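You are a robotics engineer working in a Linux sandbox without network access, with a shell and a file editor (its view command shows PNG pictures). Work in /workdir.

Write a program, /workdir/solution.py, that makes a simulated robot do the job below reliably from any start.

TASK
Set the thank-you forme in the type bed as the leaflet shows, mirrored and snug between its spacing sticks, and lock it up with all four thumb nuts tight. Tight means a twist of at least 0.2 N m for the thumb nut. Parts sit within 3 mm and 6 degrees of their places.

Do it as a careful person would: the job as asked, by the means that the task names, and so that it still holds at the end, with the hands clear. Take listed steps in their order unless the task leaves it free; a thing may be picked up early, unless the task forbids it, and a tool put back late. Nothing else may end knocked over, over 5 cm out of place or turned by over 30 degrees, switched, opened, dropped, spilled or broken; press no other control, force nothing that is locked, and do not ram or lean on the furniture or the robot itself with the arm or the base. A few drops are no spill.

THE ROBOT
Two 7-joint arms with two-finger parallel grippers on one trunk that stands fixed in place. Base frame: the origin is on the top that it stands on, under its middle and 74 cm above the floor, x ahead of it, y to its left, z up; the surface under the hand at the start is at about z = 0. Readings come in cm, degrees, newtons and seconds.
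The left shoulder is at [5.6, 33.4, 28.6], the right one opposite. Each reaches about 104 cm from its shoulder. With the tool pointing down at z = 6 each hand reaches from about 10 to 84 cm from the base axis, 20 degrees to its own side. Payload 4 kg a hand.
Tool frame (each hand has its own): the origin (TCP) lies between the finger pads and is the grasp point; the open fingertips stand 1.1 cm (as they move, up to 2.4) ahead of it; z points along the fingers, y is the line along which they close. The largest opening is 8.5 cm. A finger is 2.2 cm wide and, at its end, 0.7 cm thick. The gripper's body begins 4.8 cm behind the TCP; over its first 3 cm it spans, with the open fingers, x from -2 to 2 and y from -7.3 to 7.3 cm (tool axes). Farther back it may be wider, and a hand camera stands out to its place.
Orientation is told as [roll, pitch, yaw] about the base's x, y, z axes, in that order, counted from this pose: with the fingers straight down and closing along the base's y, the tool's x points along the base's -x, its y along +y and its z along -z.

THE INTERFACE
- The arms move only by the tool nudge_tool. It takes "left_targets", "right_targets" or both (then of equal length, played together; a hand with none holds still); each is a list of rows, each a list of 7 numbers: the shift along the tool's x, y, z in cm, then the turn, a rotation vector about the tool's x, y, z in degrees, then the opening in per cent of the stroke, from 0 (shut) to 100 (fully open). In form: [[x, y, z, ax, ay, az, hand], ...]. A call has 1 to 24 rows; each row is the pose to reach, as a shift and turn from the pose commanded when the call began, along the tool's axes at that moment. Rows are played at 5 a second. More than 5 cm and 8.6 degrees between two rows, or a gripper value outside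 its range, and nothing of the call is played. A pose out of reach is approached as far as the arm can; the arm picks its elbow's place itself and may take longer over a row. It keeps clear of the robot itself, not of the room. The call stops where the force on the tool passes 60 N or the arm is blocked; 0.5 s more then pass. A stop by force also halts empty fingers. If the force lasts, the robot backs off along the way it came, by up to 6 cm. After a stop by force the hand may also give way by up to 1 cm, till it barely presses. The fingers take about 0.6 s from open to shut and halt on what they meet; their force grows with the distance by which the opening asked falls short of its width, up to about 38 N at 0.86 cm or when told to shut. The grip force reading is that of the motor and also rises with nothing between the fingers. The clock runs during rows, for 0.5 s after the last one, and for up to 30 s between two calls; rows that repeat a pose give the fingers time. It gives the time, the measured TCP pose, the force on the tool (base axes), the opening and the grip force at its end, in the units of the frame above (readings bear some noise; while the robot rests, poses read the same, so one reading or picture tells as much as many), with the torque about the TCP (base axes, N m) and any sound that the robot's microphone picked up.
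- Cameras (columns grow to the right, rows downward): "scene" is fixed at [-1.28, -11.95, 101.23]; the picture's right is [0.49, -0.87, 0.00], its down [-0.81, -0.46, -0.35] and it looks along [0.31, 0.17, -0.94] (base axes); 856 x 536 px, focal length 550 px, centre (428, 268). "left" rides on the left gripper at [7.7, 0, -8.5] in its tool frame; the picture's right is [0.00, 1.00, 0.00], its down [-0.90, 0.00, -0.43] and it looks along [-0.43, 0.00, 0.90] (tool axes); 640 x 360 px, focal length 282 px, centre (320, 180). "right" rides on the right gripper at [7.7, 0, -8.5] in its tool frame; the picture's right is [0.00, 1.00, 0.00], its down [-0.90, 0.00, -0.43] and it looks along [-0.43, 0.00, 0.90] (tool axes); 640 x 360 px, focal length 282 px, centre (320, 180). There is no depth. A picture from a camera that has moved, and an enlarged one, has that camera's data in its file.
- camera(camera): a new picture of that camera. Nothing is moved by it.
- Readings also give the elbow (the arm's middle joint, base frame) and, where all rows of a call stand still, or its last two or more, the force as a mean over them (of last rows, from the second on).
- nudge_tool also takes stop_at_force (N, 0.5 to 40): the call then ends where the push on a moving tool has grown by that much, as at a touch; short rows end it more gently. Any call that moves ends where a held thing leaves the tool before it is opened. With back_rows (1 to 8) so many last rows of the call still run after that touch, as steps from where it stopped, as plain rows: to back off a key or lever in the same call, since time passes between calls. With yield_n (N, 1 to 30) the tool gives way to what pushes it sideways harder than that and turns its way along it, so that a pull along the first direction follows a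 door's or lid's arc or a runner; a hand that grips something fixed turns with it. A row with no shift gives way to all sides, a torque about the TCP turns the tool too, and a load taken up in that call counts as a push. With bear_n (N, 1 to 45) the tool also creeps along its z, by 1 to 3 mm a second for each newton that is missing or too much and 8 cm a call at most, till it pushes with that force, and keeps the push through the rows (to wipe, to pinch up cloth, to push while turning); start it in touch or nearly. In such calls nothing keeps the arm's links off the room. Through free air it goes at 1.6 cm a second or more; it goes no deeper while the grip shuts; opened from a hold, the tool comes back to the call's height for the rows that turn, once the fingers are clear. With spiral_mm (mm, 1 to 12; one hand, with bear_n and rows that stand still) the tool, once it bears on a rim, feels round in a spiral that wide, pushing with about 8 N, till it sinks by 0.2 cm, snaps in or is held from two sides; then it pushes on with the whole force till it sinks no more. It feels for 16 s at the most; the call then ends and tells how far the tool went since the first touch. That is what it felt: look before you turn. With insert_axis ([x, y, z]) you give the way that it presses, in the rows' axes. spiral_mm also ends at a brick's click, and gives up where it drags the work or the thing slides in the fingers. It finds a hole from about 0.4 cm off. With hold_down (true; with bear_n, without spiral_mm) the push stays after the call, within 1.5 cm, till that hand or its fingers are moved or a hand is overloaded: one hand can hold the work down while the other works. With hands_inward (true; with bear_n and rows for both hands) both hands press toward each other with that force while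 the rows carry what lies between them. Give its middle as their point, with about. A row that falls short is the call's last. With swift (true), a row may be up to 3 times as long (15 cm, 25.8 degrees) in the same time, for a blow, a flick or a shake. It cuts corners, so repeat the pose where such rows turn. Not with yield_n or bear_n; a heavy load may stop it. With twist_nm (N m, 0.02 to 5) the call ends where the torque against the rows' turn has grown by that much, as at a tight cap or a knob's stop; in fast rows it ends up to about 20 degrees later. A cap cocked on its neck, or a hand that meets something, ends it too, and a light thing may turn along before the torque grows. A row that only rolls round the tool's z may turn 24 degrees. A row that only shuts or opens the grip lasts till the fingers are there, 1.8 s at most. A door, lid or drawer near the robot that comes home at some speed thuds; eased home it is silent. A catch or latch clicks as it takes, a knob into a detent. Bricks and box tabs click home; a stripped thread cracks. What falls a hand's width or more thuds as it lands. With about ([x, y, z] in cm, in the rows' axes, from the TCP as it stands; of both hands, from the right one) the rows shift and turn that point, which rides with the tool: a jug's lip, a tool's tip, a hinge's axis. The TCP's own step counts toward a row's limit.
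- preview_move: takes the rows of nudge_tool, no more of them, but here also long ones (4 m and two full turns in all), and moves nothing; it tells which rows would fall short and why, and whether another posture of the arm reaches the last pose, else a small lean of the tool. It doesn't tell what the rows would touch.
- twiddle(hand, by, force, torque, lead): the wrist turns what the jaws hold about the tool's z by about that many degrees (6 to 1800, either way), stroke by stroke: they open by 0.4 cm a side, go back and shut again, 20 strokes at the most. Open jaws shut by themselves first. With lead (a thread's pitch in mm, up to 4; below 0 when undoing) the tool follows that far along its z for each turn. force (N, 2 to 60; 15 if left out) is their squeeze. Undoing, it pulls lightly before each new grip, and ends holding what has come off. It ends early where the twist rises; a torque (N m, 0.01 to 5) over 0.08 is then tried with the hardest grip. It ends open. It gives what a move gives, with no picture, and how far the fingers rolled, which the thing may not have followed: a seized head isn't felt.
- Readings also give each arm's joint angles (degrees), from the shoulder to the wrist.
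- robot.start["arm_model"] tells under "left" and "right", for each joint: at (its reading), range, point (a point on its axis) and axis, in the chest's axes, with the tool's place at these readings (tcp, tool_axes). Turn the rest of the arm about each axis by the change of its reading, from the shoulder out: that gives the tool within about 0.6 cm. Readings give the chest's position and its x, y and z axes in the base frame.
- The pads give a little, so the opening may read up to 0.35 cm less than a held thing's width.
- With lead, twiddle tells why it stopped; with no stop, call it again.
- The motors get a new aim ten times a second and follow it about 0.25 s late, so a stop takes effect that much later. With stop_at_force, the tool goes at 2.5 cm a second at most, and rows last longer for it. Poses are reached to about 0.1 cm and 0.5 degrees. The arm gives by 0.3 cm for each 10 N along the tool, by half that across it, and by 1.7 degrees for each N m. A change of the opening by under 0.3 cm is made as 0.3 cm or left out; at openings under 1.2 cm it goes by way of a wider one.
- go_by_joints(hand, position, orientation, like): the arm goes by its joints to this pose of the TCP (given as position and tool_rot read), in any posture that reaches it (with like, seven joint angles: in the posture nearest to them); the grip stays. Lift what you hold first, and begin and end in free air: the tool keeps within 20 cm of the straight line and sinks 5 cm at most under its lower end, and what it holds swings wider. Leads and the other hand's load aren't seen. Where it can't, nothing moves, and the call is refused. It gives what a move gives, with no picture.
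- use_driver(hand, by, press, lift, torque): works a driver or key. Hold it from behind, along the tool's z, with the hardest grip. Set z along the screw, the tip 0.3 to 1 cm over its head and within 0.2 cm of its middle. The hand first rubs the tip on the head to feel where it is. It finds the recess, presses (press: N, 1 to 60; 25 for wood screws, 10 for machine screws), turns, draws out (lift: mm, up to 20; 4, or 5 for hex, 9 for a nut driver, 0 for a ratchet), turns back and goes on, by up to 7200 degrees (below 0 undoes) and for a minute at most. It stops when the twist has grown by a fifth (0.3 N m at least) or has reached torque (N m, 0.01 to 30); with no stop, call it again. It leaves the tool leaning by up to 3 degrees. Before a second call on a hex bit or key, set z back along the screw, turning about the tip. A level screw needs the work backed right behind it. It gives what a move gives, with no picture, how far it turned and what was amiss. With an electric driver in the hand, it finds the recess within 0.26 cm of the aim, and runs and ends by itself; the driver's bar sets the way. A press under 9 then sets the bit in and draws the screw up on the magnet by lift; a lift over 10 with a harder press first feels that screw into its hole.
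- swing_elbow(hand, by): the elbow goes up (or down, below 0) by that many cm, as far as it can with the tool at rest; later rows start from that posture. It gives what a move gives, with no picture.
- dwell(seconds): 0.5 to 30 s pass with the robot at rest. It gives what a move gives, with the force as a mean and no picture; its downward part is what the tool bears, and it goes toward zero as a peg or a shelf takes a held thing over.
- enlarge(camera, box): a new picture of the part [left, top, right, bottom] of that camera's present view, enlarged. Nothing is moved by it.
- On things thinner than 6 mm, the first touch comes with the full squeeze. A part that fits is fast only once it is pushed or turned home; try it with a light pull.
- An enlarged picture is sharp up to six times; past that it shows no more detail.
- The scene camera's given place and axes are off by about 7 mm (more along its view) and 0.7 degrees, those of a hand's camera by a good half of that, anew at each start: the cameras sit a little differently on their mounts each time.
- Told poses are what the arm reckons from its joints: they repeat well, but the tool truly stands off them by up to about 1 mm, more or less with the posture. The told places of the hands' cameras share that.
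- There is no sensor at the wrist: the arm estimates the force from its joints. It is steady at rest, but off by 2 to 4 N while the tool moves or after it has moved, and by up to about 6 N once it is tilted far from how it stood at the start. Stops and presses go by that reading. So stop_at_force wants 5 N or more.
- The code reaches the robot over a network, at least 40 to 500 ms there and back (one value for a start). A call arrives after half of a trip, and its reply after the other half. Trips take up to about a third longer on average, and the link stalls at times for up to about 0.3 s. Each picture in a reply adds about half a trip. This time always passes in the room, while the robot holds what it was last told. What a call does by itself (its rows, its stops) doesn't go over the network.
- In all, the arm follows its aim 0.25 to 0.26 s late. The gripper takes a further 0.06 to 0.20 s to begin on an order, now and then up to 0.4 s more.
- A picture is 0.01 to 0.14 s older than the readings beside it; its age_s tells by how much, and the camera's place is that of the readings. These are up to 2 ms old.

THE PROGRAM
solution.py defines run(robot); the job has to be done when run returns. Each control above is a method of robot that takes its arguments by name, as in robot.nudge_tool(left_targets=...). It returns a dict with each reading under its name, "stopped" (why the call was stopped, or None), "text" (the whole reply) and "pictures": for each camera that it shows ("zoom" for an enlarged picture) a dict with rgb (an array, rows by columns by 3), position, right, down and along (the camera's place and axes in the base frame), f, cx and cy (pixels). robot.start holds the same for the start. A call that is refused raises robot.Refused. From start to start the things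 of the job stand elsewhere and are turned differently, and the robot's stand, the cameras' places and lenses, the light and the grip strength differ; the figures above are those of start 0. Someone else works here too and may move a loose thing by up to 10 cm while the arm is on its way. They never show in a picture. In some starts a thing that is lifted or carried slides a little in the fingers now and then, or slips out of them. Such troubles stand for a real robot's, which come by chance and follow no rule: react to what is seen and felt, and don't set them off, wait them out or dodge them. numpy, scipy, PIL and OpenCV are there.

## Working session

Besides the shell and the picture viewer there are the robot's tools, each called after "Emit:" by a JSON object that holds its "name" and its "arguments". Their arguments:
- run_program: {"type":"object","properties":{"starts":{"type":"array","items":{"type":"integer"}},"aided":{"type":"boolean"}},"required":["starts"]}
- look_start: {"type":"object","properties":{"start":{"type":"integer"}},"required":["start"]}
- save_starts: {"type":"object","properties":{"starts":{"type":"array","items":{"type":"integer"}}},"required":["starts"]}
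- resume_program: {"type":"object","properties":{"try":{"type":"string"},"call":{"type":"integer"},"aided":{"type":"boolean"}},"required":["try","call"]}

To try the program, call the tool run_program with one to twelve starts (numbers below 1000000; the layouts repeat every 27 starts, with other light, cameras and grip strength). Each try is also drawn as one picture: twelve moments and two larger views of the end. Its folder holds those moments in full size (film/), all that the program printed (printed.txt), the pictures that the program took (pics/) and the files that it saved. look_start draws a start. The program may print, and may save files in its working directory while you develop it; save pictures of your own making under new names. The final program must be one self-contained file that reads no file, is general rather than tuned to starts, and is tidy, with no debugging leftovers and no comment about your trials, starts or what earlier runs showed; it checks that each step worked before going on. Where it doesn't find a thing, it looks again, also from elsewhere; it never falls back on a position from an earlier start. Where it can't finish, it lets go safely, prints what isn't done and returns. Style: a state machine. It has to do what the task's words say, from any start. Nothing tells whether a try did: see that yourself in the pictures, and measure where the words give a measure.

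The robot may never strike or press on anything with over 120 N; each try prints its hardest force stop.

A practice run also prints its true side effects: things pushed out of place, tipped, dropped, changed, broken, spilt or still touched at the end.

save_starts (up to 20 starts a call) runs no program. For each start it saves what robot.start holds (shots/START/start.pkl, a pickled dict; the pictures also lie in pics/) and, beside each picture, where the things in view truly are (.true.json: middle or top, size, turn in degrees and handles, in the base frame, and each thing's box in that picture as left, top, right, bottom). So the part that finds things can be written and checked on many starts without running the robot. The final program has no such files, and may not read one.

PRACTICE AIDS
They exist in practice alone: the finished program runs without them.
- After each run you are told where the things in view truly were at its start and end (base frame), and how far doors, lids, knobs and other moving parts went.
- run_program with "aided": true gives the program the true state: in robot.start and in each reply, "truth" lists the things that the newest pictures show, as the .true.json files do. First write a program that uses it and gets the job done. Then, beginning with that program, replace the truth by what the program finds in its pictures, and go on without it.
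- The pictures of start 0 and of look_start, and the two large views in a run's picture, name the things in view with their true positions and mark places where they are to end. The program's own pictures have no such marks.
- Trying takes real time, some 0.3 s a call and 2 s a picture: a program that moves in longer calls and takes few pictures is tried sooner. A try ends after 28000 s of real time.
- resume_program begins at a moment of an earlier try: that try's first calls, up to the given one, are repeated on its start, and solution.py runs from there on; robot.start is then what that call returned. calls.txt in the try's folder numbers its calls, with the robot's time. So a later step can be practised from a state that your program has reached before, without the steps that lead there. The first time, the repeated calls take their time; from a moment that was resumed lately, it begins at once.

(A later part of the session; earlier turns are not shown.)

```bash
cd /workdir/dev && sed -n 1,400p p4_job.py
```

```text
# ---------------------------------------------------------------- gripping

UP = np.array([0, 0, 1.0])
SMALL_LEANS, LARGE_LEANS = range(-35, 36, 5), range(-60, 61, 5)


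def twins(shape, pose):
    """The poses in which a part looks the same as in this one."""
    step = {"stick": 180, "nut": 30}.get(shape.kind, 360)
    return [pose @ turn(z=yaw) for yaw in range(0, 360, step)]


def deviation(shape, pose, goal):
    """How far a part is from a goal, as a shift and a turn in the goal's axes."""
    if shape is NUT:
        pose = pose @ turn(z=-heading((inv(goal) @ pose)[:, 0]))
    if shape.name in (STICK.name, "H", "O") and pose[:3, 0] @ goal[:3, 0] < 0:
        pose = pose @ turn(z=180)
    return between(goal, pose)


def settled(thing):
    """The thing as it would lie flat, with the least turn."""
    axes = thing.pose[:3, :3].T
    if thing.shape is NUT:
        axes = [axes[2], unit(np.cross(axes[2], np.cross(UP, axes[2])))]
    axis = max([*axes, *np.negative(axes)], key=lambda axis: axis[2])
    tilt = unit(np.cross(axis, UP)) * np.degrees(np.arccos(min(axis[2], 1)))
    return Thing(thing.shape, moved(thing.pose, (0, 0, 0, *tilt)))


def righted(thing):
    """A tumbled thing after the quarter turn that brings it nearer to standing right way up."""
    pose = settled(thing).pose
    axes = [np.cross(pose[:3, 2], UP), pose[:3, 1], pose[:3, 2]]
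    axis = next(axis for axis in axes
                if norm(axis[:2]) > 0.9 and np.abs(axis @ pose[:3, :3]) @ thing.shape.size < STROKE)
    return Thing(thing.shape, moved(pose, (0, 0, 0, *(90 * axis))))


@dataclass
class Grip:
    """A way to hold a part: its pose in the tool's frame, and its width between the pads."""
    cost: float
    held: np.ndarray
    width: float

    def tool(self, pose):
        return pose @ inv(self.held)


def grips(thing, tips, leans=None):
    """Ways to grip a thing from above, with the fingertips at these heights over its foot.

    Without leans the grip is square: upright, in the middle and across the thing's own y."""
    flat = settled(thing)
    shape, pose = flat.shape, flat.pose
    height = 2 * (pose[2, 3] - flat.foot)
    if shape is not NUT:
        jaws = [(12 * (axis != 1), heading(pose[:, axis]), shape.size[axis]) for axis in (range(3) if leans else [1])
                if abs(pose[2, axis]) < 0.5 and shape.size[axis] < STROKE]
    elif abs(pose[2, 2]) < 0.5:
        jaws = [(0, heading(pose[:, 2]) + 90, shape.size[0])]
    else:
        jaws = [(0, heading(pose[:, 0]) + yaw, shape.size[0]) for yaw in range(0, 180, 30)]
    far = 2.5 if shape.size[0] > STROKE > height else 0.45
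    found = []
    for (cost, yaw, width), side, tip, lean, offset in product(
            jaws, (-90, 90), tips, leans or [0], (0, far, -far) if leans else [0]):
        level = flat.foot + max(tip, 0.2 + 1.1 * abs(np.sin(np.radians(lean))), height - 3.5)
        tool = (shift(*pose[:2, 3], level) @ turn(z=yaw + side) @ shift(offset) @ turn(y=lean)
                @ DOWN @ shift(z=-fingertip(width)))
        found.append(Grip(cost + 12 * (offset != 0) + 15 * (tip != tips[0]), inv(tool) @ pose, width))
    return found


def carrying_grips(thing, leans=SMALL_LEANS):
    return grips(thing, (0.75, 1.35) if thing.shape.kind == "sort" else (0.3, 0.85), leans)


def hand_room(tool, width, opening, boxes):
    """The least distance of the hand from the boxes while the fingers move from a width to an opening."""
    fingers = apply(tool, [point for gap in np.linspace(width, opening, 3) for point in finger_points(gap)])
    centres = np.vstack([fingers, apply(tool, HAND_BALLS[3:, :3])])
    radii = np.r_[np.zeros(len(fingers)), HAND_BALLS[3:, 3]]
    return np.min(np.array([centres[:, 2], *(box_distance(centres, *box) for box in boxes)]) - radii)


@dataclass
class Transfer:
    """A planned move of the present thing, and the state that ends it."""
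    arm: Arm
    grip: Grip
    opening: float
    goal: np.ndarray
    finish: object


# ---------------------------------------------------------------- the job

# Where to look for parts, in the bed's frame.
SURVEY = [(36, 10), (8, 32), (-14, 6), (-16, 28), (-37, 26), (-36, 2)]
CLEAR_HEIGHT = 8      # of the hand over a grip, on its way to it or from it
HOVER_HEIGHT = 3      # of the hand over a grip, for the last look at the part
CARRY_HEIGHT = 4.6    # of a carried part's foot over the table: over the studs and nuts
SLACK = 0.2           # how far each finger opens to let go
SNUG = 0.12           # how far past touching a push is aimed; the arm gives by that much
THREAD = 0.6          # how far a nut runs down its stud
NUT_TORQUE = 0.4
MOST_TRIES, MOST_TROUBLES = 16, 20


def around(point, radius):
    return np.add(point, np.c_[circle(radius, corners=8), np.zeros(8)])


def works_at(arm, tool):
    return arm.reaches(tool) and arm.reaches(raised(tool, CLEAR_HEIGHT))


def torque_reached(report):
    """The torque that the wrist reached, by the reason that it gives for ending a twiddle."""
    slipped = re.search(r"at about (\d+\.\d+) N m", report)
    return float(slipped[1]) if slipped else NUT_TORQUE * ("torque asked" in report)


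class Job:
    """The state machine. Each state is a method that returns the next one."""

    def __init__(self, robot):
        self.rig = Rig(robot)
        self.arm = self.rig.arms[0]
        self.slots = leaflet_slots()
        self.bed = self.case = None
        self.things, self.survey_views = [], []
        self.slot = self.thing = self.transfer = self.missing = None
        self.jammed = False
        self.troubles = 0

    def run(self):
        state = self.find_bed
        while state:
            try:
                state = state()
            except Trouble as trouble:
                print(f"{state.__name__}: {trouble}")
                self.troubles += 1
                if state == self.finish:
                    break
                state = self.recover if self.troubles < MOST_TROUBLES else self.finish
        left = [slot.label for slot in self.slots if not slot.done]
        print(f"Not done: {', '.join(left)}." if left else "The forme is set and locked up.")

    # ---- what is known of the table

    def placed(self, slot):
        """The part of a slot as it sits when it is in place."""
        return Thing(slot.shape, self.bed @ slot.pose)

    def known(self, kind=None):
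        """The loose and the placed parts, or those of one kind."""
        things = self.things + [self.placed(slot) for slot in self.slots if slot.filled]
        return [thing for thing in things if thing is not self.thing and kind in (None, thing.shape.kind)]

    def higher_than(self, thing):
        return [other for other in self.known() if other.pose[2, 3] > thing.pose[2, 3] + 0.25]

    def lacks(self, shape):
        return (sum(thing.shape is shape for thing in self.things)
                < sum(slot.shape is shape and not slot.filled for slot in self.slots))

    def in_bed(self, pose, margin=0):
        offset = (inv(self.bed) @ pose)[:2, 3] - BED_MIDDLE[:2]
        return bool(np.all(np.abs(offset) < BED.size[:2] / 2 + margin))

    def on_table(self, pose):
        """Whether a place is off the robot and the leaflet, whose pictures look like the parts."""
        return all(box_distance(pose[:3, 3], *box[:2]) > -2 for box in self.rig.obstacles)

    def floor(self, pose):
        """The level of the table, the case's floor or the bed's plate under a pose."""
        if self.in_bed(pose):
            return PLATE_Z
        return float(levels(pose[:3, 3], [(self.case.pose, CASE.size)] if self.case else []))

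    def boxes(self, pose, radius=14):
        """What stands round a pose, the present thing apart."""
        boxes = [(self.bed @ place, size) for place, size in BED_BOXES]
        boxes += [(self.case.pose @ place, size) for place, size in CASE_BOXES if self.case]
        boxes += [(thing.pose, size) for thing in self.known() for size in thing.shape.boxes]
        return [box for box in boxes if box_distance((*pose[:2, 3], 1), *box) < radius]

    def remember(self, seen):
        for thing in seen:
            if not any(slot.filled and slot.shape is thing.shape and apart(self.bed @ slot.pose, thing.pose) < 1.5
                       for slot in self.slots):
                self.things = [old for old in self.things if apart(old.pose, thing.pose) > 1.1] + [thing]

    def lose(self, shape, place):
        """Forgets the present thing and has it looked for, starting at a place."""
        self.things = [thing for thing in self.things if thing is not self.thing]
        self.missing = shape, np.array([*place[:2, 3], 0])
        return self.search

    def doubt_forme(self):
        """Marks the parts of the forme that can be seen whole, to be looked at again."""
        for slot, following in zip(self.slots, self.slots[1:]):
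            slot.doubted = slot.filled and (slot.shape.kind == "sort" or slot.shape is STICK and not following.filled)

    def sits_in(self, slot, thing):
        error = deviation(slot.shape, thing.pose, self.bed @ slot.pose)
        if slot.shape is NUT:
            return norm(error[:2]) < 0.5 and error[2] < THREAD + 0.4 and thing.pose[2, 2] > 0.95
        return norm(error[:2]) < 0.2 and error[2] < 0.3 and norm(error[3:]) < 3

    def before_slot(self, thing):
        """Whether a sort or stick stands on the plate, ready to be slid into its slot."""
        x, y, z, *turned = deviation(thing.shape, thing.pose, self.bed @ self.slot.pose)
        return (thing.shape.kind in ("sort", "stick") and thing.upright
                and -0.4 < x < 2.5 and -0.4 < y < 4.6 and abs(z) < 0.3 and norm(turned) < 12)

    def free_spots(self, thing):
        """Poses for a thing on bare table, near it and toward the bed first."""
        bare = [(view, view.mask("table")) for view in self.survey_views]
        grid = np.array(list(product(np.linspace(-1, 1, 9), repeat=3))) * (thing.shape.size / 2 + 2.5)
        middle = apply(self.bed, BED_MIDDLE)[:2]
        places = sorted(product(np.arange(18, 60, 3.0), np.arange(-45, 50, 3.0)),
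                        key=lambda place: norm(place - thing.pose[:2, 3]) + 0.5 * norm(place - middle))
        for place, yaw in product(places, (0, 45, -45, 90, -90, 135, -135, 180)):
            pose = turn(z=yaw) @ thing.pose
            pose[:3, 3] = *place, thing.pose[2, 3] - thing.foot
            area = apply(pose, grid) * (1, 1, 0)
            if (np.any([sample(mask, view.project(area)[None])[0] for view, mask in bare], axis=0).all()
                    and all(box_distance(area + (0, 0, 0.7), *box[:2]).min() > 0.6
                            for box in self.boxes(pose) + self.rig.obstacles)):
                yield pose

    # ---- looking

    def look_at(self, point, height, unlike=()):
        """Brings a camera over the point: as squarely as it can, or else from other sides than these views."""
        sights = [(point - view.pose[:3, 3])[:2] / height for view in unlike]
        options = []
        for arm, yaw, lean, ahead, aside in product(self.rig.arms, range(0, 360, 30), (0, 12, -12, 24, -24),
                                                    (0.15, 0.45), (0, 0.4, -0.4)):
            outward = heading(point - arm.shoulder)
            attitude = turn(z=outward) @ turn(y=lean) @ turn(z=yaw - outward) @ DOWN
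            sight = apply(turn(z=yaw), (ahead, aside, -1))
            x, y, z = sight @ (attitude @ CAMERA)[:3, :3]
            tool = shift(*(point - sight * height - apply(attitude, CAMERA[:3, 3]))) @ attitude
            if abs(x / z) < 0.55 and -0.12 < y / z < 0.1 and arm.reaches(tool, 2):
                slant = -min(norm(sight[:2] - other) for other in sights) if sights else norm(sight[:2])
                options.append((60 * slant + abs(lean) + self.effort(arm, tool), arm, tool))
        if not options:
            raise Trouble("no camera can be brought there")
        _, arm, tool = min(options, key=lambda option: option[0])
        self.arm, arm.opening = arm, STROKE
        arm.travel(tool)

    def look_at_bed(self):
        """Renews the bed's pose from where the hand is. Tells whether the bed was seen there."""
        view = self.arm.look(apply(self.bed, BED_MIDDLE + BED.corners))
        view.hide(self.known())
        if self.arm.holding:
            view.hide([Thing(self.thing.shape, self.arm.pose @ self.transfer.grip.held)])
        bed = fit(BED, raised(self.bed, -self.bed[2, 3]), [view], (0.1, 0.1, 0.03, 0.02, 0.02, 0.1), 0.3)
        if bed.quality > 0.45:
            self.bed = shift(*bed.pose[:3, 3]) @ turn(z=heading(bed.pose[:, 0]))
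        return bed.quality > 0.45

    def scan(self, point, height, radius, sorts):
        """Looks down on the table round a point. Returns the view, if any, and the parts that lie flat."""
        try:
            self.look_at(point, height)
        except Trouble:
            return None, []
        view = self.arm.look(around(point, radius))
        self.survey_views = (self.survey_views + [view])[:10]
        for pose, length, width in view.blobs("case", 0):
            if abs(length - CASE.size[0]) < 3 and abs(width - CASE.size[1]) < 3:
                case = best_fit(CASE, [pose, pose @ turn(z=90)], [view], reach=2)
                if case.quality > GOOD_FIT and view.shows(apply(case.pose, CASE.edges[:, 0])).mean() > 0.76:
                    self.case = case
        seen = find_plain_parts(view, self.floor)
        for rivals in islice(match_glyphs(view, point, radius, self.floor), 24) if sorts else ():
            place = rivals[0].pose[:3, 3]
            seen += find_sorts(self.arm.look(around(place, 3.5)), place, 1.5, self.floor)
        return view, [thing for thing in seen if self.on_table(thing.pose)]

    def silhouettes(self, shape, pose, views):
        supports = [box for box in self.boxes(pose, shape.size.max() / 2 + 2) if min(box[1][:2]) > 0.6 or shape is not BAR]
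        return Silhouettes(shape, views, self.known(shape.kind), supports)

    def examine(self, shape, pose):
        """Looks at a place from three sides and notes the part there, whichever way up it lies."""
        point, views = np.array([*pose[:2, 3], 2]), []
        for _ in range(3):
            self.look_at(point, 20, views)
            views.append(self.arm.look(around(point, shape.size.max() / 2 + 3)))
        thing = self.silhouettes(shape, pose, views).anywhere(pose)
        if thing.quality > GOOD_FIT:
            if shape in (STICK, BAR) and thing.pose[2, 2] < 0:
                thing.pose = thing.pose @ turn(y=180)
            if thing.pose[2, 2] > 0 and np.abs(thing.pose[2, :2]) @ shape.size[:2] < 0.5:
                flat = settled(thing)
                support = levels(apply(flat.pose, 0.85 * shape.body), self.silhouettes(shape, pose, []).supports).max()
                thing = self.see_again(views[0], Thing(shape, raised(flat.pose, support - flat.foot)))
            self.remember([thing] if thing else [])

    def see_again(self, view, thing):
        """The thing as the view shows it near its known pose, or None."""
        shape = thing.shape
        if not thing.upright:
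            seen = self.silhouettes(shape, thing.pose, [view]).near(thing.pose)
            return seen if seen.quality > GOOD_FIT else None
        view.hide(self.higher_than(thing))
        if shape.kind == "sort":
            sorts = find_sorts(view, thing.pose[:3, 3], 1.2, lambda _: thing.foot)
            seen = next((sort for sort in sorts if sort.shape is shape), None)
        else:
            seen = best_fit(shape, [thing.pose, thing.pose @ turn(z=180)] if shape is BAR else [thing.pose], [view])
        if seen is None or seen.quality < GOOD_FIT:
            return None
        if shape.name != "H" or self.in_bed(seen.pose):
            seen.pose = thing.pose @ motion(deviation(shape, seen.pose, thing.pose))
        return seen

    def measure_hold(self):
        """Sees how the thing sits in the fingers, in which it may have slid."""
        arm, grip, shape = self.arm, self.transfer.grip, self.thing.shape
        if not arm.holding:
            raise Trouble(f"the {shape.name} has left the fingers")
        pads = arm.pose @ shift(z=fingertip(grip.width) - 0.5)
        from_pads = inv(pads) @ arm.pose @ grip.held
        view = arm.look(apply(pads @ from_pads, 1.2 * shape.corners))

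        def local_pose(x, view):
            return inv(view.pose) @ pads @ motion(x) @ from_pads

        x, quality = fit_edges(shape, [view], local_pose, (0.3, 0.03, 0.3, 0.1, 0.3, 0.2), 0.5)
        if x[2] < 0.25:
            x, quality = fit_edges(shape, [view], local_pose, (0.3, 0.03, 0.005, 0.1, 0.1, 0.2), 0.25)
        if quality > 0.45:
            grip.held = inv(arm.pose) @ pads @ motion(x) @ from_pads

    # ---- planning

    def effort(self, arm, tool):
        """A cost for bringing an arm to a pose from where it is."""
        return 8 * (arm is not self.arm) + abs(arm.stance(tool)[5] - arm.roll) / 30 + arm.strain(tool)

    def handiest(self, ways):
        """The arm and the pose, of those given, that take the least effort."""
        ways = [way for way in ways if works_at(*way)]
        if not ways:
            raise Trouble("no hand reaches there")
        return min(ways, key=lambda way: self.effort(*way))

    def plan(self, thing, options, goals, finish):
        """The cheapest Transfer that takes the thing to the first goal that can be reached, or None."""
        picks, boxes = [], self.boxes(thing.pose)
        for grip in options:
            tool = grip.tool(thing.pose)
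            arms = [arm for arm in self.rig.arms if works_at(arm, tool)]
            spare = next((spare for spare in (1.4, 0.9, 0.6, 0.4)
                          if arms and hand_room(tool, grip.width, grip.width + 1.6 * spare, boxes) > 0.05), None)
            if spare:
                cost = grip.cost + 14 / spare + 60 * norm(tool[:2, 2]) + sum(
                    50 * (tool[:3, 1] @ failed[:3, 1]) ** 2 / (1 + 2 * norm(tool[:3, 3] - failed[:3, 3]))
                    for failed in self.slot.failed_grips)
                picks += [(cost + self.effort(arm, tool), arm, grip, grip.width + spare) for arm in arms]
        for goal in goals if picks else ():
            boxes, best, least = self.boxes(goal), None, np.inf
            for (cost, arm, grip, opening), twin in product(sorted(picks, key=lambda pick: pick[0]),
                                                            twins(thing.shape, goal)):
                tool = grip.tool(twin)
                if (cost < least and works_at(arm, tool) and cost + arm.strain(tool) < least
                        and hand_room(tool, grip.width, grip.width + 2 * SLACK, boxes) > 0.03):
                    best, least = Transfer(arm, grip, opening, twin, finish), cost + arm.strain(tool)
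            if best:
                return best
        return None

    def plan_fitting(self, thing):
        """The move that ends with a sort, bar or nut in its slot."""
        shape, goal = thing.shape, self.bed @ self.slot.pose
        if not thing.upright:
            return None
        if shape is BAR:
            return self.plan(thing, grips(thing, [0.55]), [raised(goal, rise) for rise in (1.05, 1.9)], self.lay_bar)
        if shape is NUT:
            return self.plan(thing, grips(thing, [0.45]), [goal], self.start_nut)
        options = grips(thing, STICK.size[2] + np.array([0.14, 0.4]))
        for grip in options:
            grip.held = grip.held @ shift(-0.2)
        return self.plan(thing, options, [goal], self.slide_sort)

    def plan_entry(self, thing):
        """The move that stands a sort or stick on the plate before its slot."""
        offsets = ([(0.35, 2.1)] if thing.shape is STICK
```

```bash
cd /workdir/dev && sed -n 401,800p p4_job.py
```

```text
                   else [(0.3, 1.6), (0.3, 2.5), (0.8, 1.6), (1.8, 1.6), (1.8, 3.9)])
        goals = [self.bed @ self.slot.pose @ shift(*offset) for offset in offsets]
        return self.plan(thing, carrying_grips(thing), goals, self.put_down)

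    def plan_righting(self, thing):
        """The move that gives a tumbled part a quarter turn."""
        goals = islice(self.free_spots(righted(thing)), 160)
        return self.plan(thing, carrying_grips(thing, LARGE_LEANS), goals, self.put_down)

    def plan_aside(self, thing, onward=lambda thing: True):
        """The move that lays the thing on bare table, where onward has a move for it."""
        spots = (spot for spot in islice(self.free_spots(settled(thing)), 400) if onward(Thing(thing.shape, spot)))
        return self.plan(thing, carrying_grips(thing), islice(spots, 40), self.put_down)

    def plan_approach(self, thing):
        """The next move of the thing toward its slot."""
        if not settled(thing).upright:
            onward = self.plan_righting
        else:
            onward = self.plan_fitting if thing.shape in (BAR, NUT) else self.plan_entry
        return onward(thing) or self.plan_aside(thing, onward)

    # ---- handling

    def let_go(self):
        arm = self.arm
        self.thing.pose = self.transfer.goal
        arm.set_fingers(max(arm.gap, self.transfer.grip.width) + 2 * SLACK)
        arm.line(raised(arm.pose, 0.8), raised(arm.pose, 2.2), raised(arm.pose, CLEAR_HEIGHT))

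    def pusher(self, slot, x, y, z, yaw):
        """The tool's pose with the shut fingertips at a place in a stick's slot."""
        return self.bed @ slot.pose @ shift(x, y, z + fingertip(0) - 0.25) @ turn(z=yaw) @ DOWN

    def reach_over(self, slot):
        """Brings a hand over a stick's slot. Returns its turn against the slot."""
        self.arm, tool = self.handiest((arm, self.pusher(slot, 4, 1, 0, yaw))
                                       for arm in self.rig.arms for yaw in (0, 180)
                                       if all(works_at(arm, self.pusher(slot, x, 2, 0, yaw)) for x in (0, 9)))
        self.arm.opening = STROKE
        yaw = heading(-(inv(self.bed) @ tool)[:, 0])
        self.arm.travel(self.pusher(slot, 0, 1, CLEAR_HEIGHT, yaw))
        self.look_at_bed()
        return yaw

    def push_home(self, slot, offset, yaw):
        """Pushes a stick up to the line above it and along to the side fence, where the fingers have room."""
        arm = self.arm
        end, side = STICK.size[:2] / 2 + 1.12
        x, y = np.maximum(offset, 0) + 0.55
        arm.set_fingers(0)
        for start, stop in (((0, side + y), (0, side - SNUG)), ((end + x, 0.7), (end - SNUG, 0.7))):
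            start, stop = (self.pusher(slot, *place, 0, yaw) for place in (start, stop))
            if hand_room(start, 0, 0, self.boxes(start)) > 0:
                if arm.line(raised(start, 3.5)) or arm.feel(start):
                    raise Trouble("the fingers met something on their way down")
                if arm.feel(stop, stop, stop, start, step=0.3):
                    arm.line(start)
                arm.line(raised(start, 3.5))
        arm.line(self.pusher(slot, 0, 0, CLEAR_HEIGHT, yaw), step=3)
        arm.set_fingers(STROKE)

    def thread_on(self):
        """Lowers the held part over the tips of its studs."""
        arm, shape, grip = self.arm, self.thing.shape, self.transfer.grip
        self.look_at_bed()
        goal = self.placed(self.slot)
        if shape is NUT:
            goal.pose = goal.pose @ turn(z=heading((inv(goal.pose) @ arm.pose @ grip.held)[:, 0]))
        touch = raised(grip.tool(goal.pose), STUD_Z - goal.foot)
        arm.feel(raised(touch, 0.35))
        arm.feel(raised(touch, -0.55), step=0.15)
        if arm.pose[2, 3] > touch[2, 3] - 0.3:
            arm.feel_round()
        if arm.pose[2, 3] > touch[2, 3] - 0.3 or apart(arm.pose, touch) > 0.5:
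            raise Trouble(f"the {shape.name} did not go onto its stud")

    # ---- states

    def find_bed(self):
        for arm in self.rig.arms:
            self.bed = find_bed(arm.look())
            if self.bed is not None:
                return self.calibrate
        for bearing, arm in product((25, 0, 50), self.rig.arms):
            for yaw in (60, 100):
                arm.fly(shift(*arm.shoulder[:2], 34) @ turn(z=-arm.side * bearing) @ shift(30)
                        @ turn(z=-arm.side * (yaw - bearing / 2)) @ turn(y=-12) @ DOWN)
                self.bed = find_bed(arm.look())
                if self.bed is not None:
                    return self.calibrate
        raise Trouble("the bed is not to be seen")

    def calibrate(self):
        """Finds how each camera sits on its mount, and how it sees the table, from views of the bed."""
        self.rig.learn_room(self.bed)
        for self.arm in self.rig.arms[::-1]:
            arm, middle = self.arm, apply(self.bed, BED_MIDDLE)
            facing = shift(*middle) @ turn(z=heading(middle - arm.shoulder))
            rolls = np.array([-135, -80, -25, 25, 80, 135]) * (1 if arm.roll < 0 else -1)
            views = []
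            for roll, aside, height in zip(rolls, (8, -8, 8, -8, 8, -8), (20, 10, 20, 10, 10, 20)):
                poses = [facing @ turn(y=-lean) @ turn(z=180 + roll) @ shift(2, y, height) @ DOWN
                         for lean in (0, 8, -8, 16, -16) for y in (aside, -aside, 0)]
                pose = next(filter(arm.reaches, poses), None)
                if pose is not None:
                    arm.travel(pose)
                    views.append(arm.look(apply(self.bed, BED_MIDDLE + 1.1 * BED.corners)))
            x, quality = fit_edges(
                BED, views, lambda x, view: inv(view.pose @ motion(x[6:])) @ self.bed @ motion(x),
                (2, 2, 0.01, 0.02, 0.02, 5, 0.4, 0.4, 0.6, 0.4, 0.4, 0.4), 1.5)
            if len(views) < 3 or quality < GOOD_FIT:
                raise Trouble("the cameras could not be calibrated on the bed")
            self.bed = self.bed @ motion(x * (1, 1, 0, 0, 0, 1, *[0] * 6))
            arm.mount_error = arm.mount_error @ motion(x[6:])
            rim = apply(self.bed, BED_MIDDLE + (BED.edges[:, 0] - BED_MIDDLE) * (1.25, 1.25, 0))
            colours = np.vstack([sample(view.log_colour, view.project(rim)[None])[0][view.shows(rim)]
                                 for view in views])
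            arm.table_colour = np.median(colours - colours[:, 1:2], axis=0)
        return self.survey

    def survey(self):
        """Notes where the parts lie."""
        for spot in SURVEY:
            at_case = spot[0] > BED_X
            self.remember(self.scan(apply(self.bed, (*spot, 0)), 34, 17 if at_case else 30, at_case)[1])
        return self.next_step

    def next_step(self):
        """Turns to the first step of the leaflet that is not done."""
        self.thing = None
        self.slot = next((slot for slot in self.slots if not slot.done), self.slots[-1])
        if any(slot.doubted for slot in self.slots) and not any(self.in_bed(thing.pose) for thing in self.things):
            return self.inspect
        self.slot.tries += 1
        if self.slot.done or self.slot.tries > MOST_TRIES:
            return self.finish
        return self.tighten if self.slot.filled else self.choose

    def choose(self):
        """Settles on the part to move for the present slot, and on its move."""
        slot, goal = self.slot, self.bed @ self.slot.pose
        candidates = sorted((thing for thing in self.things if thing.shape is slot.shape),
                            key=lambda thing: apart(thing.pose, goal) - 20 * self.in_bed(thing.pose, 2))
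        for self.thing in candidates:
            if self.sits_in(slot, self.thing):
                return self.accept
        for self.thing in self.things:
            if self.in_bed(self.thing.pose, 1) and (self.jammed or self.thing.shape is not slot.shape):
                self.transfer = self.plan_aside(self.thing)
                if self.transfer:
                    return self.pick
        if self.jammed:
            return self.tamp
        self.thing = None
        for self.thing in candidates:
            ready = self.before_slot(self.thing)
            if ready and slot.shape is STICK:
                return self.push_stick
            self.transfer = ready and self.plan_fitting(self.thing) or self.plan_approach(self.thing)
            if self.transfer:
                return self.pick
        fellows = [thing for thing in self.things if thing.shape.kind == slot.shape.kind]
        return self.lose(slot.shape, (self.thing or next(iter(fellows), self.placed(slot))).pose)

    def search(self):
        """Looks for a missing part: where it was lost, then over the whole table."""
        shape, place = self.missing
        aside = apply(turn(z=140 * self.slot.tries), (5, 0, 0))
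        spots = [place] + [apply(self.bed, (*spot, 0)) + aside for spot in SURVEY + [BED_MIDDLE[:2]]]
        for spot in sorted(spots, key=lambda spot: norm(spot - place)):
            view, seen = self.scan(spot, 30, 18 if shape.kind == "sort" else 25, shape.kind == "sort")
            fresh = [thing for thing in seen if thing.shape is shape
                     and all(apart(thing.pose, old.pose) > 1.1 for old in self.known(shape.kind))]
            self.remember(thing for thing in seen if thing not in fresh)
            patches = view.blobs(shape.kind, 2, self.known(shape.kind) + fresh) if view else []
            strays = [pose for pose, length, _ in patches
                      if 0.4 * shape.size.max() < length < shape.size.max() + 4 and self.on_table(pose)]
            for pose in [thing.pose for thing in fresh] + sorted(strays, key=lambda pose: norm(pose[:3, 3] - spot)):
                with suppress(Trouble):
                    self.examine(shape, pose)
                if not self.lacks(shape):
                    return self.next_step
        return self.next_step

    def pick(self):
        """Takes a last close look at the thing and grips it."""
        thing, grip = self.thing, self.transfer.grip
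        arm = self.arm = self.transfer.arm
        arm.opening = self.transfer.opening
        arm.travel(raised(grip.tool(thing.pose), CLEAR_HEIGHT))
        if self.in_bed(thing.pose):
            self.look_at_bed()
        arm.line(raised(grip.tool(thing.pose), HOVER_HEIGHT))
        seen = self.see_again(arm.look(thing.surroundings()), thing)
        if seen is None:
            arm.line(raised(grip.tool(thing.pose), CLEAR_HEIGHT))
            return self.lose(thing.shape, thing.pose)
        change = between(thing.pose, seen.pose)
        thing.pose = seen.pose
        if norm(change[:3]) > 0.5 or norm(change[3:]) > 5:
            arm.line(raised(arm.pose, CLEAR_HEIGHT - HOVER_HEIGHT))
            return self.next_step
        tool = grip.tool(thing.pose)
        self.slot.failed_grips.append(tool)
        if arm.feel(raised(tool, 2.2), tool):
            raise Trouble("the fingers met something on their way down")
        arm.set_fingers(0)
        if abs(arm.gap - grip.width) > (0.35 if thing.upright else 0.6):
            arm.set_fingers(self.transfer.opening)
            raise Trouble(f"the fingers did not close squarely on the {thing.shape.name}")
        self.slot.failed_grips.pop()
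        grip.held = shift(*between(arm.pose, tool)[:3] * (1, 0, 1)) @ grip.held
        return self.slide_sort if self.transfer.finish == self.slide_sort else self.carry

    def carry(self):
        """Takes the thing over its goal, clear of all that stands on the way."""
        arm, shape, grip = self.arm, self.thing.shape, self.transfer.grip
        here, goal = Thing(shape, arm.pose @ grip.held), Thing(shape, self.transfer.goal)
        arm.load = apply(grip.held, shape.corners)
        stopped = arm.line(raised(arm.pose, max(0, CARRY_HEIGHT - here.foot)), step=1.2)
        if stopped:
            raise Trouble(stopped)
        arm.travel(raised(grip.tool(goal.pose), CARRY_HEIGHT - goal.foot), step=2.5)
        self.measure_hold()
        return self.transfer.finish

    def put_down(self):
        self.arm.feel(raised(self.transfer.grip.tool(self.transfer.goal), -0.06))
        self.let_go()
        return self.next_step

    def slide_sort(self):
        """Sets the sort against its neighbour and the stick above its line, with a light push."""
        goal = self.transfer.goal = self.bed @ self.slot.pose
        ahead = between(goal, self.thing.pose)[1]
        way = [self.thing.pose @ shift(z=0.12), goal @ shift(0.25, ahead, 0.12), goal @ shift(0.25, 0.1, 0.08),
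               goal @ shift(-SNUG, 0.05, 0.06), goal @ shift(-SNUG, -SNUG, 0.05), goal @ shift(-SNUG / 2, -SNUG / 2)]
        self.arm.feel(*map(self.transfer.grip.tool, way))
        self.let_go()
        return self.check

    def push_stick(self):
        """Pushes the stick that lies before its slot into it."""
        yaw = self.reach_over(self.slot)
        seen = self.see_again(self.arm.look(self.thing.surroundings()), self.thing)
        if seen is None:
            return self.lose(STICK, self.thing.pose)
        self.push_home(self.slot, deviation(STICK, seen.pose, self.bed @ self.slot.pose)[:2], yaw)
        return self.check

    def tamp(self):
        """Closes the forme up at each stick, after a lock bar has found no room beside it."""
        self.thing, self.jammed = None, False
        for slot in self.slots:
            if slot.shape is STICK and slot.filled:
                self.push_home(slot, (0.35, 0.6), self.reach_over(slot))
        self.doubt_forme()
        return self.next_step

    def lay_bar(self):
        """Threads the bar onto its studs as far as the fingers have room, and lets it slide home."""
        arm = self.arm
        self.thread_on()
        arm.feel(raised(arm.pose, self.transfer.grip.tool(self.transfer.goal)[2, 3] - arm.pose[2, 3]), step=0.2)
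        self.transfer.goal = self.bed @ self.slot.pose
        self.let_go()
        return self.check

    def start_nut(self):
        """Sets the nut on its stud, down to where the thread begins."""
        self.thread_on()
        self.let_go()
        return self.check

    def tighten(self):
        """Spins the nut down its thread until it takes the torque."""
        loose = Thing(NUT, raised(self.bed @ self.slot.pose, THREAD))
        arm, tool = self.handiest(product(self.rig.arms, [grip.tool(loose.pose) for grip in grips(loose, [0.3])]))
        self.arm, arm.opening = arm, NUT.size[0] + 1
        arm.travel(raised(tool, CLEAR_HEIGHT))
        if arm.line(raised(tool, 2)) or arm.feel(tool):
            raise Trouble("the fingers met something on their way down")
        for _ in range(5):
            report = self.rig.call("twiddle", hand=arm.name, by=1800, lead=1, torque=NUT_TORQUE)["stopped"] or ""
            arm.opening = arm.gap
            if report:
                break
            arm.feel(shift(*tool[:3, 3]) @ turn(z=heading(-arm.pose[:, 0])) @ DOWN)
        self.slot.tight = torque_reached(report) >= 0.75 * NUT_TORQUE
        arm.line(raised(arm.pose, 2), raised(arm.pose, CLEAR_HEIGHT))
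        return self.check

    def sees_placed(self, slot):
        """Whether a picture from where the hand is shows the slot's part in its place."""
        goal = self.placed(slot)
        view = self.arm.look(goal.surroundings())
        view.hide(self.higher_than(goal))
        if slot.shape is NUT:
            seen = best_fit(NUT, [goal.pose, raised(goal.pose, THREAD)], [view], (0.04, 0.04, 0.5, 0.1, 0.1, 1), 0.3)
            slot.tight = slot.tight and seen.pose[2, 3] < goal.pose[2, 3] + THREAD / 2
        else:
            seen = fit(slot.shape, goal.pose, [view], reach=0.3)
        return seen.quality > GOOD_FIT and self.sits_in(slot, seen)

    def check(self):
        """Sees whether the part sits in its slot."""
        slot = self.slot
        if not self.look_at_bed():
            self.doubt_forme()
        if self.sees_placed(slot):
            return self.accept
        slot.filled = slot.tight = False
        self.jammed = slot.shape is BAR
        return self.lose(slot.shape, self.bed @ slot.pose)

    def accept(self):
        """Books the part as placed. The forme is looked over when it is complete, and again at the end."""
        self.slot.filled, self.jammed = True, False
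        self.things = [thing for thing in self.things if thing is not self.thing]
        if self.slot.shape in (STICK, NUT) and all(slot.done for slot in self.slots if slot.shape is self.slot.shape):
            self.doubt_forme()
        return self.next_step

    def inspect(self):
        """Looks from above whether the bed and the parts in doubt are still in their places."""
        self.look_at(apply(self.bed, (7, 6, PLATE_Z)), 26)
        if not self.look_at_bed():
            found = find_bed(self.arm.look())
            self.bed = self.bed if found is None else found
        for slot in self.slots:
            doubted, slot.doubted = slot.doubted, False
            if doubted and not self.sees_placed(slot):
                slot.filled = False
                return self.lose(slot.shape, self.bed @ slot.pose)
        return self.next_step

    def recover(self):
        """Puts back what the hand still holds, or else frees the hand and has the part looked for."""
        arm = self.arm
        self.rig.call("dwell", seconds=1)
        if arm.holding:
            self.transfer.goal, self.transfer.finish = self.thing.pose, self.put_down
            return self.carry
        place = arm.pose if arm.opening == 0 or self.thing is None else self.thing.pose
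        arm.line(raised(arm.pose, max(0, 12 - arm.pose[2, 3])))
        arm.set_fingers(STROKE)
        if self.slot is None:
            return self.find_bed
        if self.in_bed(place, 6):
            self.doubt_forme()
        return self.lose(self.thing.shape, place) if self.thing else self.next_step

    def finish(self):
        """Sets down what is still held and takes both hands away, open."""
        if self.arm.holding:
            self.arm.feel(raised(self.arm.pose, -CARRY_HEIGHT - 1))
            self.let_go()
        for arm in (self.arm, self.arm.other):
            if not arm.parked:
                arm.line(raised(arm.pose, max(0, 12 - arm.pose[2, 3])))
                arm.opening = STROKE
                arm.park()
        return None


def run(robot):
    Job(robot).run()
```

```bash
cd /workdir/dev && cat hooks.py hooks_run.py dry.py dry.sh ed.py rl.py
```

```text
# ================= development harness =================
import time as _time, pickle as _pickle, traceback as _tb
_LOG=open('log.txt','w',buffering=1); _VIEWS=[]; _N=[0]; _TRUTH=[None]; _HELD=[None]; _STATE=['']; _SNAP={}
def _log(*a): _LOG.write(' '.join(map(str,a))+'\n')
def _p(T): return '(%.2f %.2f %.2f y%.1f t%.1f)'%(*T[:3,3],heading(T[:,0]),np.degrees(np.arccos(np.clip(abs(T[2,2]),0,1))))
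_call=Rig.call
def _call2(self,control,**a):
    t=_time.time(); _N[0]+=1
    try: r=_call(self,control,**a)
    except Trouble as e: _N[0]-=1; _log('   refused',e); raise
    if r.get('truth'): _TRUTH[0]=r['truth']
    h=a.get('hand') or a.get('camera') or ('left' if 'left_targets' in a else 'right')
    if 'left_position' in r:
        _log('   #%d %s %s n%d'%(_N[0],control[:5],h[0],len(a.get(h+'_targets',[]))),{k:v for k,v in a.items() if 'targets' not in k and k!='hand'} or '',*[str(r[h+'_'+k]).replace(' ','') for k in('position','tool_rot','wrist_force','finger_gap')],'q',np.round(r[h+'_joint angles']).astype(int)[[2,3,5,6]],'t%.0f'%r['clock'],(r['stopped'] or '')[:90],{k:v for k,v in r.items() if not k.startswith(('left','right','chest','truth','text','pictures','stopped','clock'))} or '')
        arm=self.arms[h=='right']
        if arm.opening==0 and _TRUTH[0] and _JOB[0].thing is not None and _STATE[0] not in('push_stick',):
            if _STATE[0]=='pick' and arm.holding:
                c=_JOB[0].thing.pose[:3,3]; ds=[norm(c-u['centre']) for u in _TRUTH[0]]; k=int(np.argmin(ds)); _HELD[0]=_TRUTH[0][k]['name'] if ds[k]<1.2 else None
            us=[u for u in r.get('truth') or [] if u['name']==_HELD[0]]
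            if us:
                u=min(us,key=lambda u:norm(u['centre']-arm.pose[:3,3])); _log('    H',apply(inv(arm.pose),u['centre']).round(2).tolist(),'tilt',u['tilt'],'at',u['centre'],'F',r[h+'_gripper_force'])
    return r
Rig.call=_call2
_look=Arm.look
def _look2(self,points=None):
    v=_look(self,points); v.n=_N[0]
    _VIEWS.append(dict(n=_N[0],arm=self.name,gap=self.gap,err=self.mount_error,col=v.table_colour,tool=self.pose,truth=_TRUTH[0],bed=_JOB[0].bed)); _log('   #%d look'%_N[0],self.name,'f%.0f'%v.f)
    return v
Arm.look=_look2
_JOB=[None]
def _cmp(t):
    if not _TRUTH[0]: return ''
    b=min(_TRUTH[0],key=lambda u:norm(np.array(u['centre'])-t.pose[:3,3]))
    d=t.pose[:3,3]-b['centre']
    return '' if norm(d)>2 else '~%s d(%.2f %.2f %.2f) y%.0f tilt%d'%(b['name'].replace('letter ','')[:7],*d,wrap(heading(t.pose[:,0])-b['yaw']-180),b['tilt'])
def _t(t): return '%s %s q%.2f %s'%(t.shape.name,_p(t.pose),t.quality,_cmp(t))
_T0=_time.time(); _LAST=[None]
def print(*a): _log('PRINT',*a)
def _snapshot(j,name):
    L=lambda a:None if a is None else np.asarray(a).tolist()
    return dict(state=name,bed=L(j.bed),case=j.case and L(j.case.pose),arm=j.arm.name,arms=[(a.opening,a.parked,L(a.mount_error),L(a.table_colour)) for a in j.rig.arms],
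        slots=[(bool(s.filled),bool(s.tight)) for s in j.slots],slot=j.slot and j.slots.index(j.slot),things=[(t.shape.name,L(t.pose)) for t in j.things],lost=L(j.lost_at))
def _restore(j,s):
    A=lambda a:None if a is None else np.array(a)
    SH={x.name:x for x in [*SORTS.values(),STICK,BAR,NUT]}
    j.bed=A(s['bed']); j.case=s['case'] and Thing(CASE,A(s['case'])); j.arm=j.rig.arms[s['arm']=='right']
    j.rig.learn_room(j.bed)
    for a,(o,p,m,c) in zip(j.rig.arms,s['arms']): a.opening,a.parked,a.mount_error,a.table_colour=o,p,A(m),A(c)
    for x,(f,t) in zip(j.slots,s['slots']): x.filled,x.tight=f,t
    j.slot=None if s['slot'] is None else j.slots[s['slot']]; j.things=[Thing(SH[n],A(p)) for n,p in s['things']]; j.lost_at=A(s['lost'])
    j.find_bed=getattr(j,s['state'])
_RESUME=None
def _wrap(name):
    f=getattr(Job,name)
    def g(self,*a,**k):
        _log('STATE',name,self.slot.label if self.slot else '','#%d real %.0f'%(_N[0],_time.time()-_T0))
        _STATE[0]=name
        if name in('choose','search','survey','recover','inspect'): _SNAP[_N[0]]=_snapshot(self,name)
        r=f(self,*a,**k)
        if name=='check': _log(' checked',self.checked.round(2).tolist(),self.slot.filled,self.slot.tight)
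        if name=='calibrate':
            _log(' bed',_p(self.bed),*[(between(np.eye(4),a.mount_error).round(2).tolist(),a.table_colour.round(2)) for a in self.rig.arms])
        if name in('survey','search'):
            _log(' case',self.case and _p(self.case.pose),'found',sorted(t.shape.name[-5:] for t in self.things))
            for t in self.things:
                if name=='survey' or t.shape is self.slot.shape: _log('  thing',_t(t))
        if name=='choose' and r==self.pick:
            t=self.transfer; _log(' plan',t.arm.name,t.finish.__name__,'cost %.0f w%.1f open %.1f'%(t.grip.cost,t.grip.width,t.opening),_p(t.grip.tool(self.thing.pose)),'->',_p(t.goal))
        return r
    g.__name__=name; setattr(Job,name,g)
for _n in 'find_bed calibrate survey choose search pick carry put_down slide_sort push_stick lay_bar start_nut tighten check recover finish inspect press_bar rescue set_aside roll_stick'.split():
    if hasattr(Job,_n): _wrap(_n)
_fe=fit_edges
def fit_edges(shape,views,lp,spread,reach):
    import sys
    x,q=_fe(shape,views,lp,spread,reach); f=sys._getframe(1); names=[]
    while f and len(names)<4: names.append(f.f_code.co_name); f=f.f_back
    who=[n for n in names if n in('measure_hold','calibrate','look_at_bed','check','inspect')]
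    if who: _log('  fit',who[0],shape.name,np.round(x,2).tolist(),'q%.2f'%q)
    return x,q
_sa=Job.see_again
def _sa2(self,view,thing):
    r=_sa(self,view,thing); _log(' seen',r and _t(r)); return r
Job.see_again=_sa2
_mh=Job.measure_hold
def _mh2(self):
    r=_mh(self); _log(' hold',r,_t(Thing(self.thing.shape,self.arm.pose@self.transfer.grip.held))); return r
Job.measure_hold=_mh2
def run(robot):
    job=_JOB[0]=Job(robot)
    if _RESUME: _restore(job,_RESUME)
    try: job.run()
    except Exception: _log(_tb.format_exc())
    if job.bed is not None: _log('BED',job.bed[0,3],job.bed[1,3],heading(job.bed[:,0]))
    _log('END real %.0f'%(_time.time()-_T0))
    _pickle.dump(_VIEWS,open('views.pkl','wb')); _pickle.dump(_SNAP,open('snap.pkl','wb'))
from core import *
import core,pickle,sys,time
LAY=pickle.load(open('lay.pkl','rb')); SH={x.name:x for x in [*SORTS.values(),STICK,BAR,NUT]}
class Fake:
    class Refused(Exception): pass
    def __init__(s,k):
        s.start=pickle.load(open('/workdir/shots/%d/start.pkl'%k,'rb')); s.start.pop('pictures'); s.r=dict(s.start); s.rows=0; s.minc=99; s.minup=9
    def nudge_tool(s,**a):
        h='left' if 'left_targets' in a else 'right'; arm=s.job.rig.arms[h=='right']; P=arm.pose; last=P; roll=arm.roll
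        for row in a[h+'_targets']:
            p=P@motion(row); w=between(last,p); last=p; s.rows+=1
            if norm(w[:3])>5 or norm(w[3:])>8.6: raise s.Refused('row too long %s'%w.round(1))
            st=arm.stance(p); roll+=wrap(st[5]-roll); s.minc=min(s.minc,arm.clearance(p)); s.minup=min(s.minup,links(st)[0][0]/42)
            if abs(roll)>175: print('   ROLL',roll)
        r=s.r=dict(s.r); r[h+'_position']=p[:3,3]; r[h+'_tool_rot']=Rotation.from_matrix((p@inv(DOWN))[:3,:3]).as_euler('xyz',degrees=True)
        r[h+'_joint angles']=[0]*6+[-arm.side*roll]; r[h+'_elbow']=arm.shoulder+apply(turn(z=st[0]),links(st)[0]); r['stopped']=None
        r[h+'_finger_gap']=row[6]*.085 or (s.job.transfer.grip.width if s.hold else 0)
        return r
    def swing_elbow(s,**a): return s.r
    def dwell(s,**a): return s.r
    def twiddle(s,**a): return dict(s.r,stopped='torque asked')
class FV:
    def __init__(s,pose=None): s.pose=pose
    def mask(s,k): return np.ones((9,9),np.uint8)
    def project(s,p): return np.full((len(p),2),4.)
def make(k):
    f=Fake(k); j=f.job=Job(f); bed,case,T=LAY[k]; f.hold=True
    if bed is None: bed=shift(*case[:2,3])@turn(z=45)@shift(-36,-5)
    j.bed=bed; j.case=Thing(CASE,case); j.rig.learn_room(j.bed)
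    j.things=[Thing(SH[n],p.copy()) for n,p in T if abs(p[1,3])<70 and not(n=='thumb nut' and p[1,3]>40)]; j.survey_views=[FV()]
    for a in j.rig.arms: a.look=lambda p=None,a=a:FV(a.pose@CAMERA)
    j.look_at_bed=lambda:True; j.see_again=lambda v,t:Thing(t.shape,t.pose); j.measure_hold=lambda:None; j.sees_placed=lambda s:True
    return f,j
def drive(f,j,until=lambda:False):
    st=j.next_step; ev=[]
    while st and not until():
        if st==j.search:
            if j.thing: ev.append('NOPLAN %s %s'%(j.slot.label,j.thing.pose[:3,3].round()))
            j.slot.filled=j.slot.tight=True; st=j.next_step
        if st==j.pick:
            t=j.transfer; lean=np.degrees(np.arccos(min(1,-t.grip.tool(j.thing.pose)[2,2]))); l2=np.degrees(np.arccos(min(1,-t.grip.tool(t.goal)[2,2])))
            if not j.in_bed(t.goal) or lean>1 or t.opening-t.grip.width<1.3 and t.finish!=j.slide_sort: ev.append('%s:%s%d%s%s'%(j.thing.shape.name[-3:],t.arm.name[0],round(lean),'' if j.in_bed(t.goal) else '>%d'%round(l2),'' if t.opening-t.grip.width>1.3 else '(%.1f)'%(t.opening-t.grip.width)))
        try: st=st()
        except Trouble as e: ev.append('TROUBLE %s %s %s'%(st.__name__,j.slot.label,e)); break
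    return ev
if __name__=='__main__':
  for k in map(int,sys.argv[1:]):
    t0=time.time(); f,j=make(k); ev=[]; n=[]
    def fe(sh,views,*a): n.append(len(views)); raise StopIteration
    for arm in j.rig.arms[::-1]:
        core.fit_edges=fe; A=j.rig.arms
        class L(list):
            def __getitem__(s,i): return [arm] if isinstance(i,slice) else list.__getitem__(s,i)
        j.rig.arms=L(A)
        try: j.calibrate()
        except StopIteration: pass
        j.rig.arms=A
    for sp in SURVEY:
        try: j.look_at(apply(j.bed,(*sp,0)),34)
        except Trouble as e: ev.append('survey %s %s'%(apply(j.bed,(*sp,0))[:2].round(),str(e)[:12]))
    ev+=drive(f,j)
    print(k,n,'rows',f.rows,'minc %.1f up %.2f t%.0f'%(f.minc,f.minup,time.time()-t0),'park',[a.pose[:2,3].round().tolist() for a in j.rig.arms][1],*ev,flush=True)
export OMP_NUM_THREADS=1 OPENBLAS_NUM_THREADS=1; python3 ${1:-dry.py} 0 1 2 3 4 5 6 7 8 9 > /tmp/a.txt 2>&1 & python3 ${1:-dry.py} 10 11 12 13 14 15 16 17 18 19 > /tmp/b.txt 2>&1; wait; cat /tmp/a.txt /tmp/b.txt
def rep(f,a,b,n=1):
    s=open(f).read(); assert s.count(a)>=1,('missing',a[:60]); assert n!=1 or s.count(a)==1,('many',a[:60]); open(f,'w').write(s.replace(a,b))
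def between(f,a,b,new):
    s=open(f).read(); i=s.index(a); j=s.index(b,i+1) if b else len(s); open(f,'w').write(s[:i]+new+s[j:])
M,V,A,J='p1_model.py','p2_vision.py','p3_arm.py','p4_job.py'
import glob,json,pickle,numpy as np,cv2,os
from PIL import Image
from core import *
from mont import mont
class Run:
    def __init__(s,n,st='*'):
        s.dir=glob.glob('/workdir/runs/%03d_start%s'%(n,st))[0]
        s.meta=pickle.load(open(s.dir+'/views.pkl','rb'))
        fs=sorted((f for f in glob.glob(s.dir+'/pics/*.png') if '/000_' not in f),key=lambda f:int(os.path.basename(f).split('_')[0]))
        s.f={m['n']:f for m,f in zip(s.meta,fs)}; s.m={m['n']:m for m in s.meta}
    def view(s,n,err=None,col=None):
        m=s.m[n]; p=json.load(open(s.f[n][:-4]+'.json')); p['rgb']=np.array(Image.open(s.f[n]).convert('RGB'))
        c=m['col'] if col is None else col
        return View(p,m['gap'],m['err'] if err is None else err,c)
def draw(view,items,scale=1,img=None):
    im=cv2.resize(view.rgb.astype(np.uint8) if img is None else img,None,fx=scale,fy=scale,interpolation=cv2.INTER_CUBIC)
    for shape,pose,*c in items:
        local=inv(view.pose)@pose
        points, along, face, other_face, outward, contrast = shape.edges.transpose(1, 0, 2)
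        sight = inv(local)[:3, 3] - points
        shown = ((sight * face).sum(1) > 0) != ((sight * other_face).sum(1) > 0)
        for u,v in (view.pixels(apply(local,points[shown]))+0.5)*scale-0.5:
            if 0<=u<im.shape[1] and 0<=v<im.shape[0]: im[int(round(v))%im.shape[0],int(round(u))%im.shape[1]]=c[0] if c else (0,255,0)
    return im
def save(im,name): Image.fromarray(im).save('/workdir/v/'+name)
def marks(view,shape,pose,reach,scale=4,margin=25):
    local=inv(view.pose)@pose
    pts,found,normal,real,_=find_edges(shape,view,local,reach)
    px=view.pixels(apply(local,pts)); lo=np.maximum(px.min(0)-margin,0).astype(int); hi=(px.max(0)+margin).astype(int)
    im=cv2.resize(view.rgb[lo[1]:hi[1],lo[0]:hi[0]].astype(np.uint8),None,fx=scale,fy=scale,interpolation=cv2.INTER_CUBIC)
    P=lambda p:tuple(np.round((p-lo+.5)*scale-.5).astype(int).tolist())
    for p,f,ok in zip(px,found,real):
        cv2.circle(im,P(p),1,(0,255,0),-1); cv2.circle(im,P(f),2,(0,255,255) if ok else (255,0,255),1)
    return im
```

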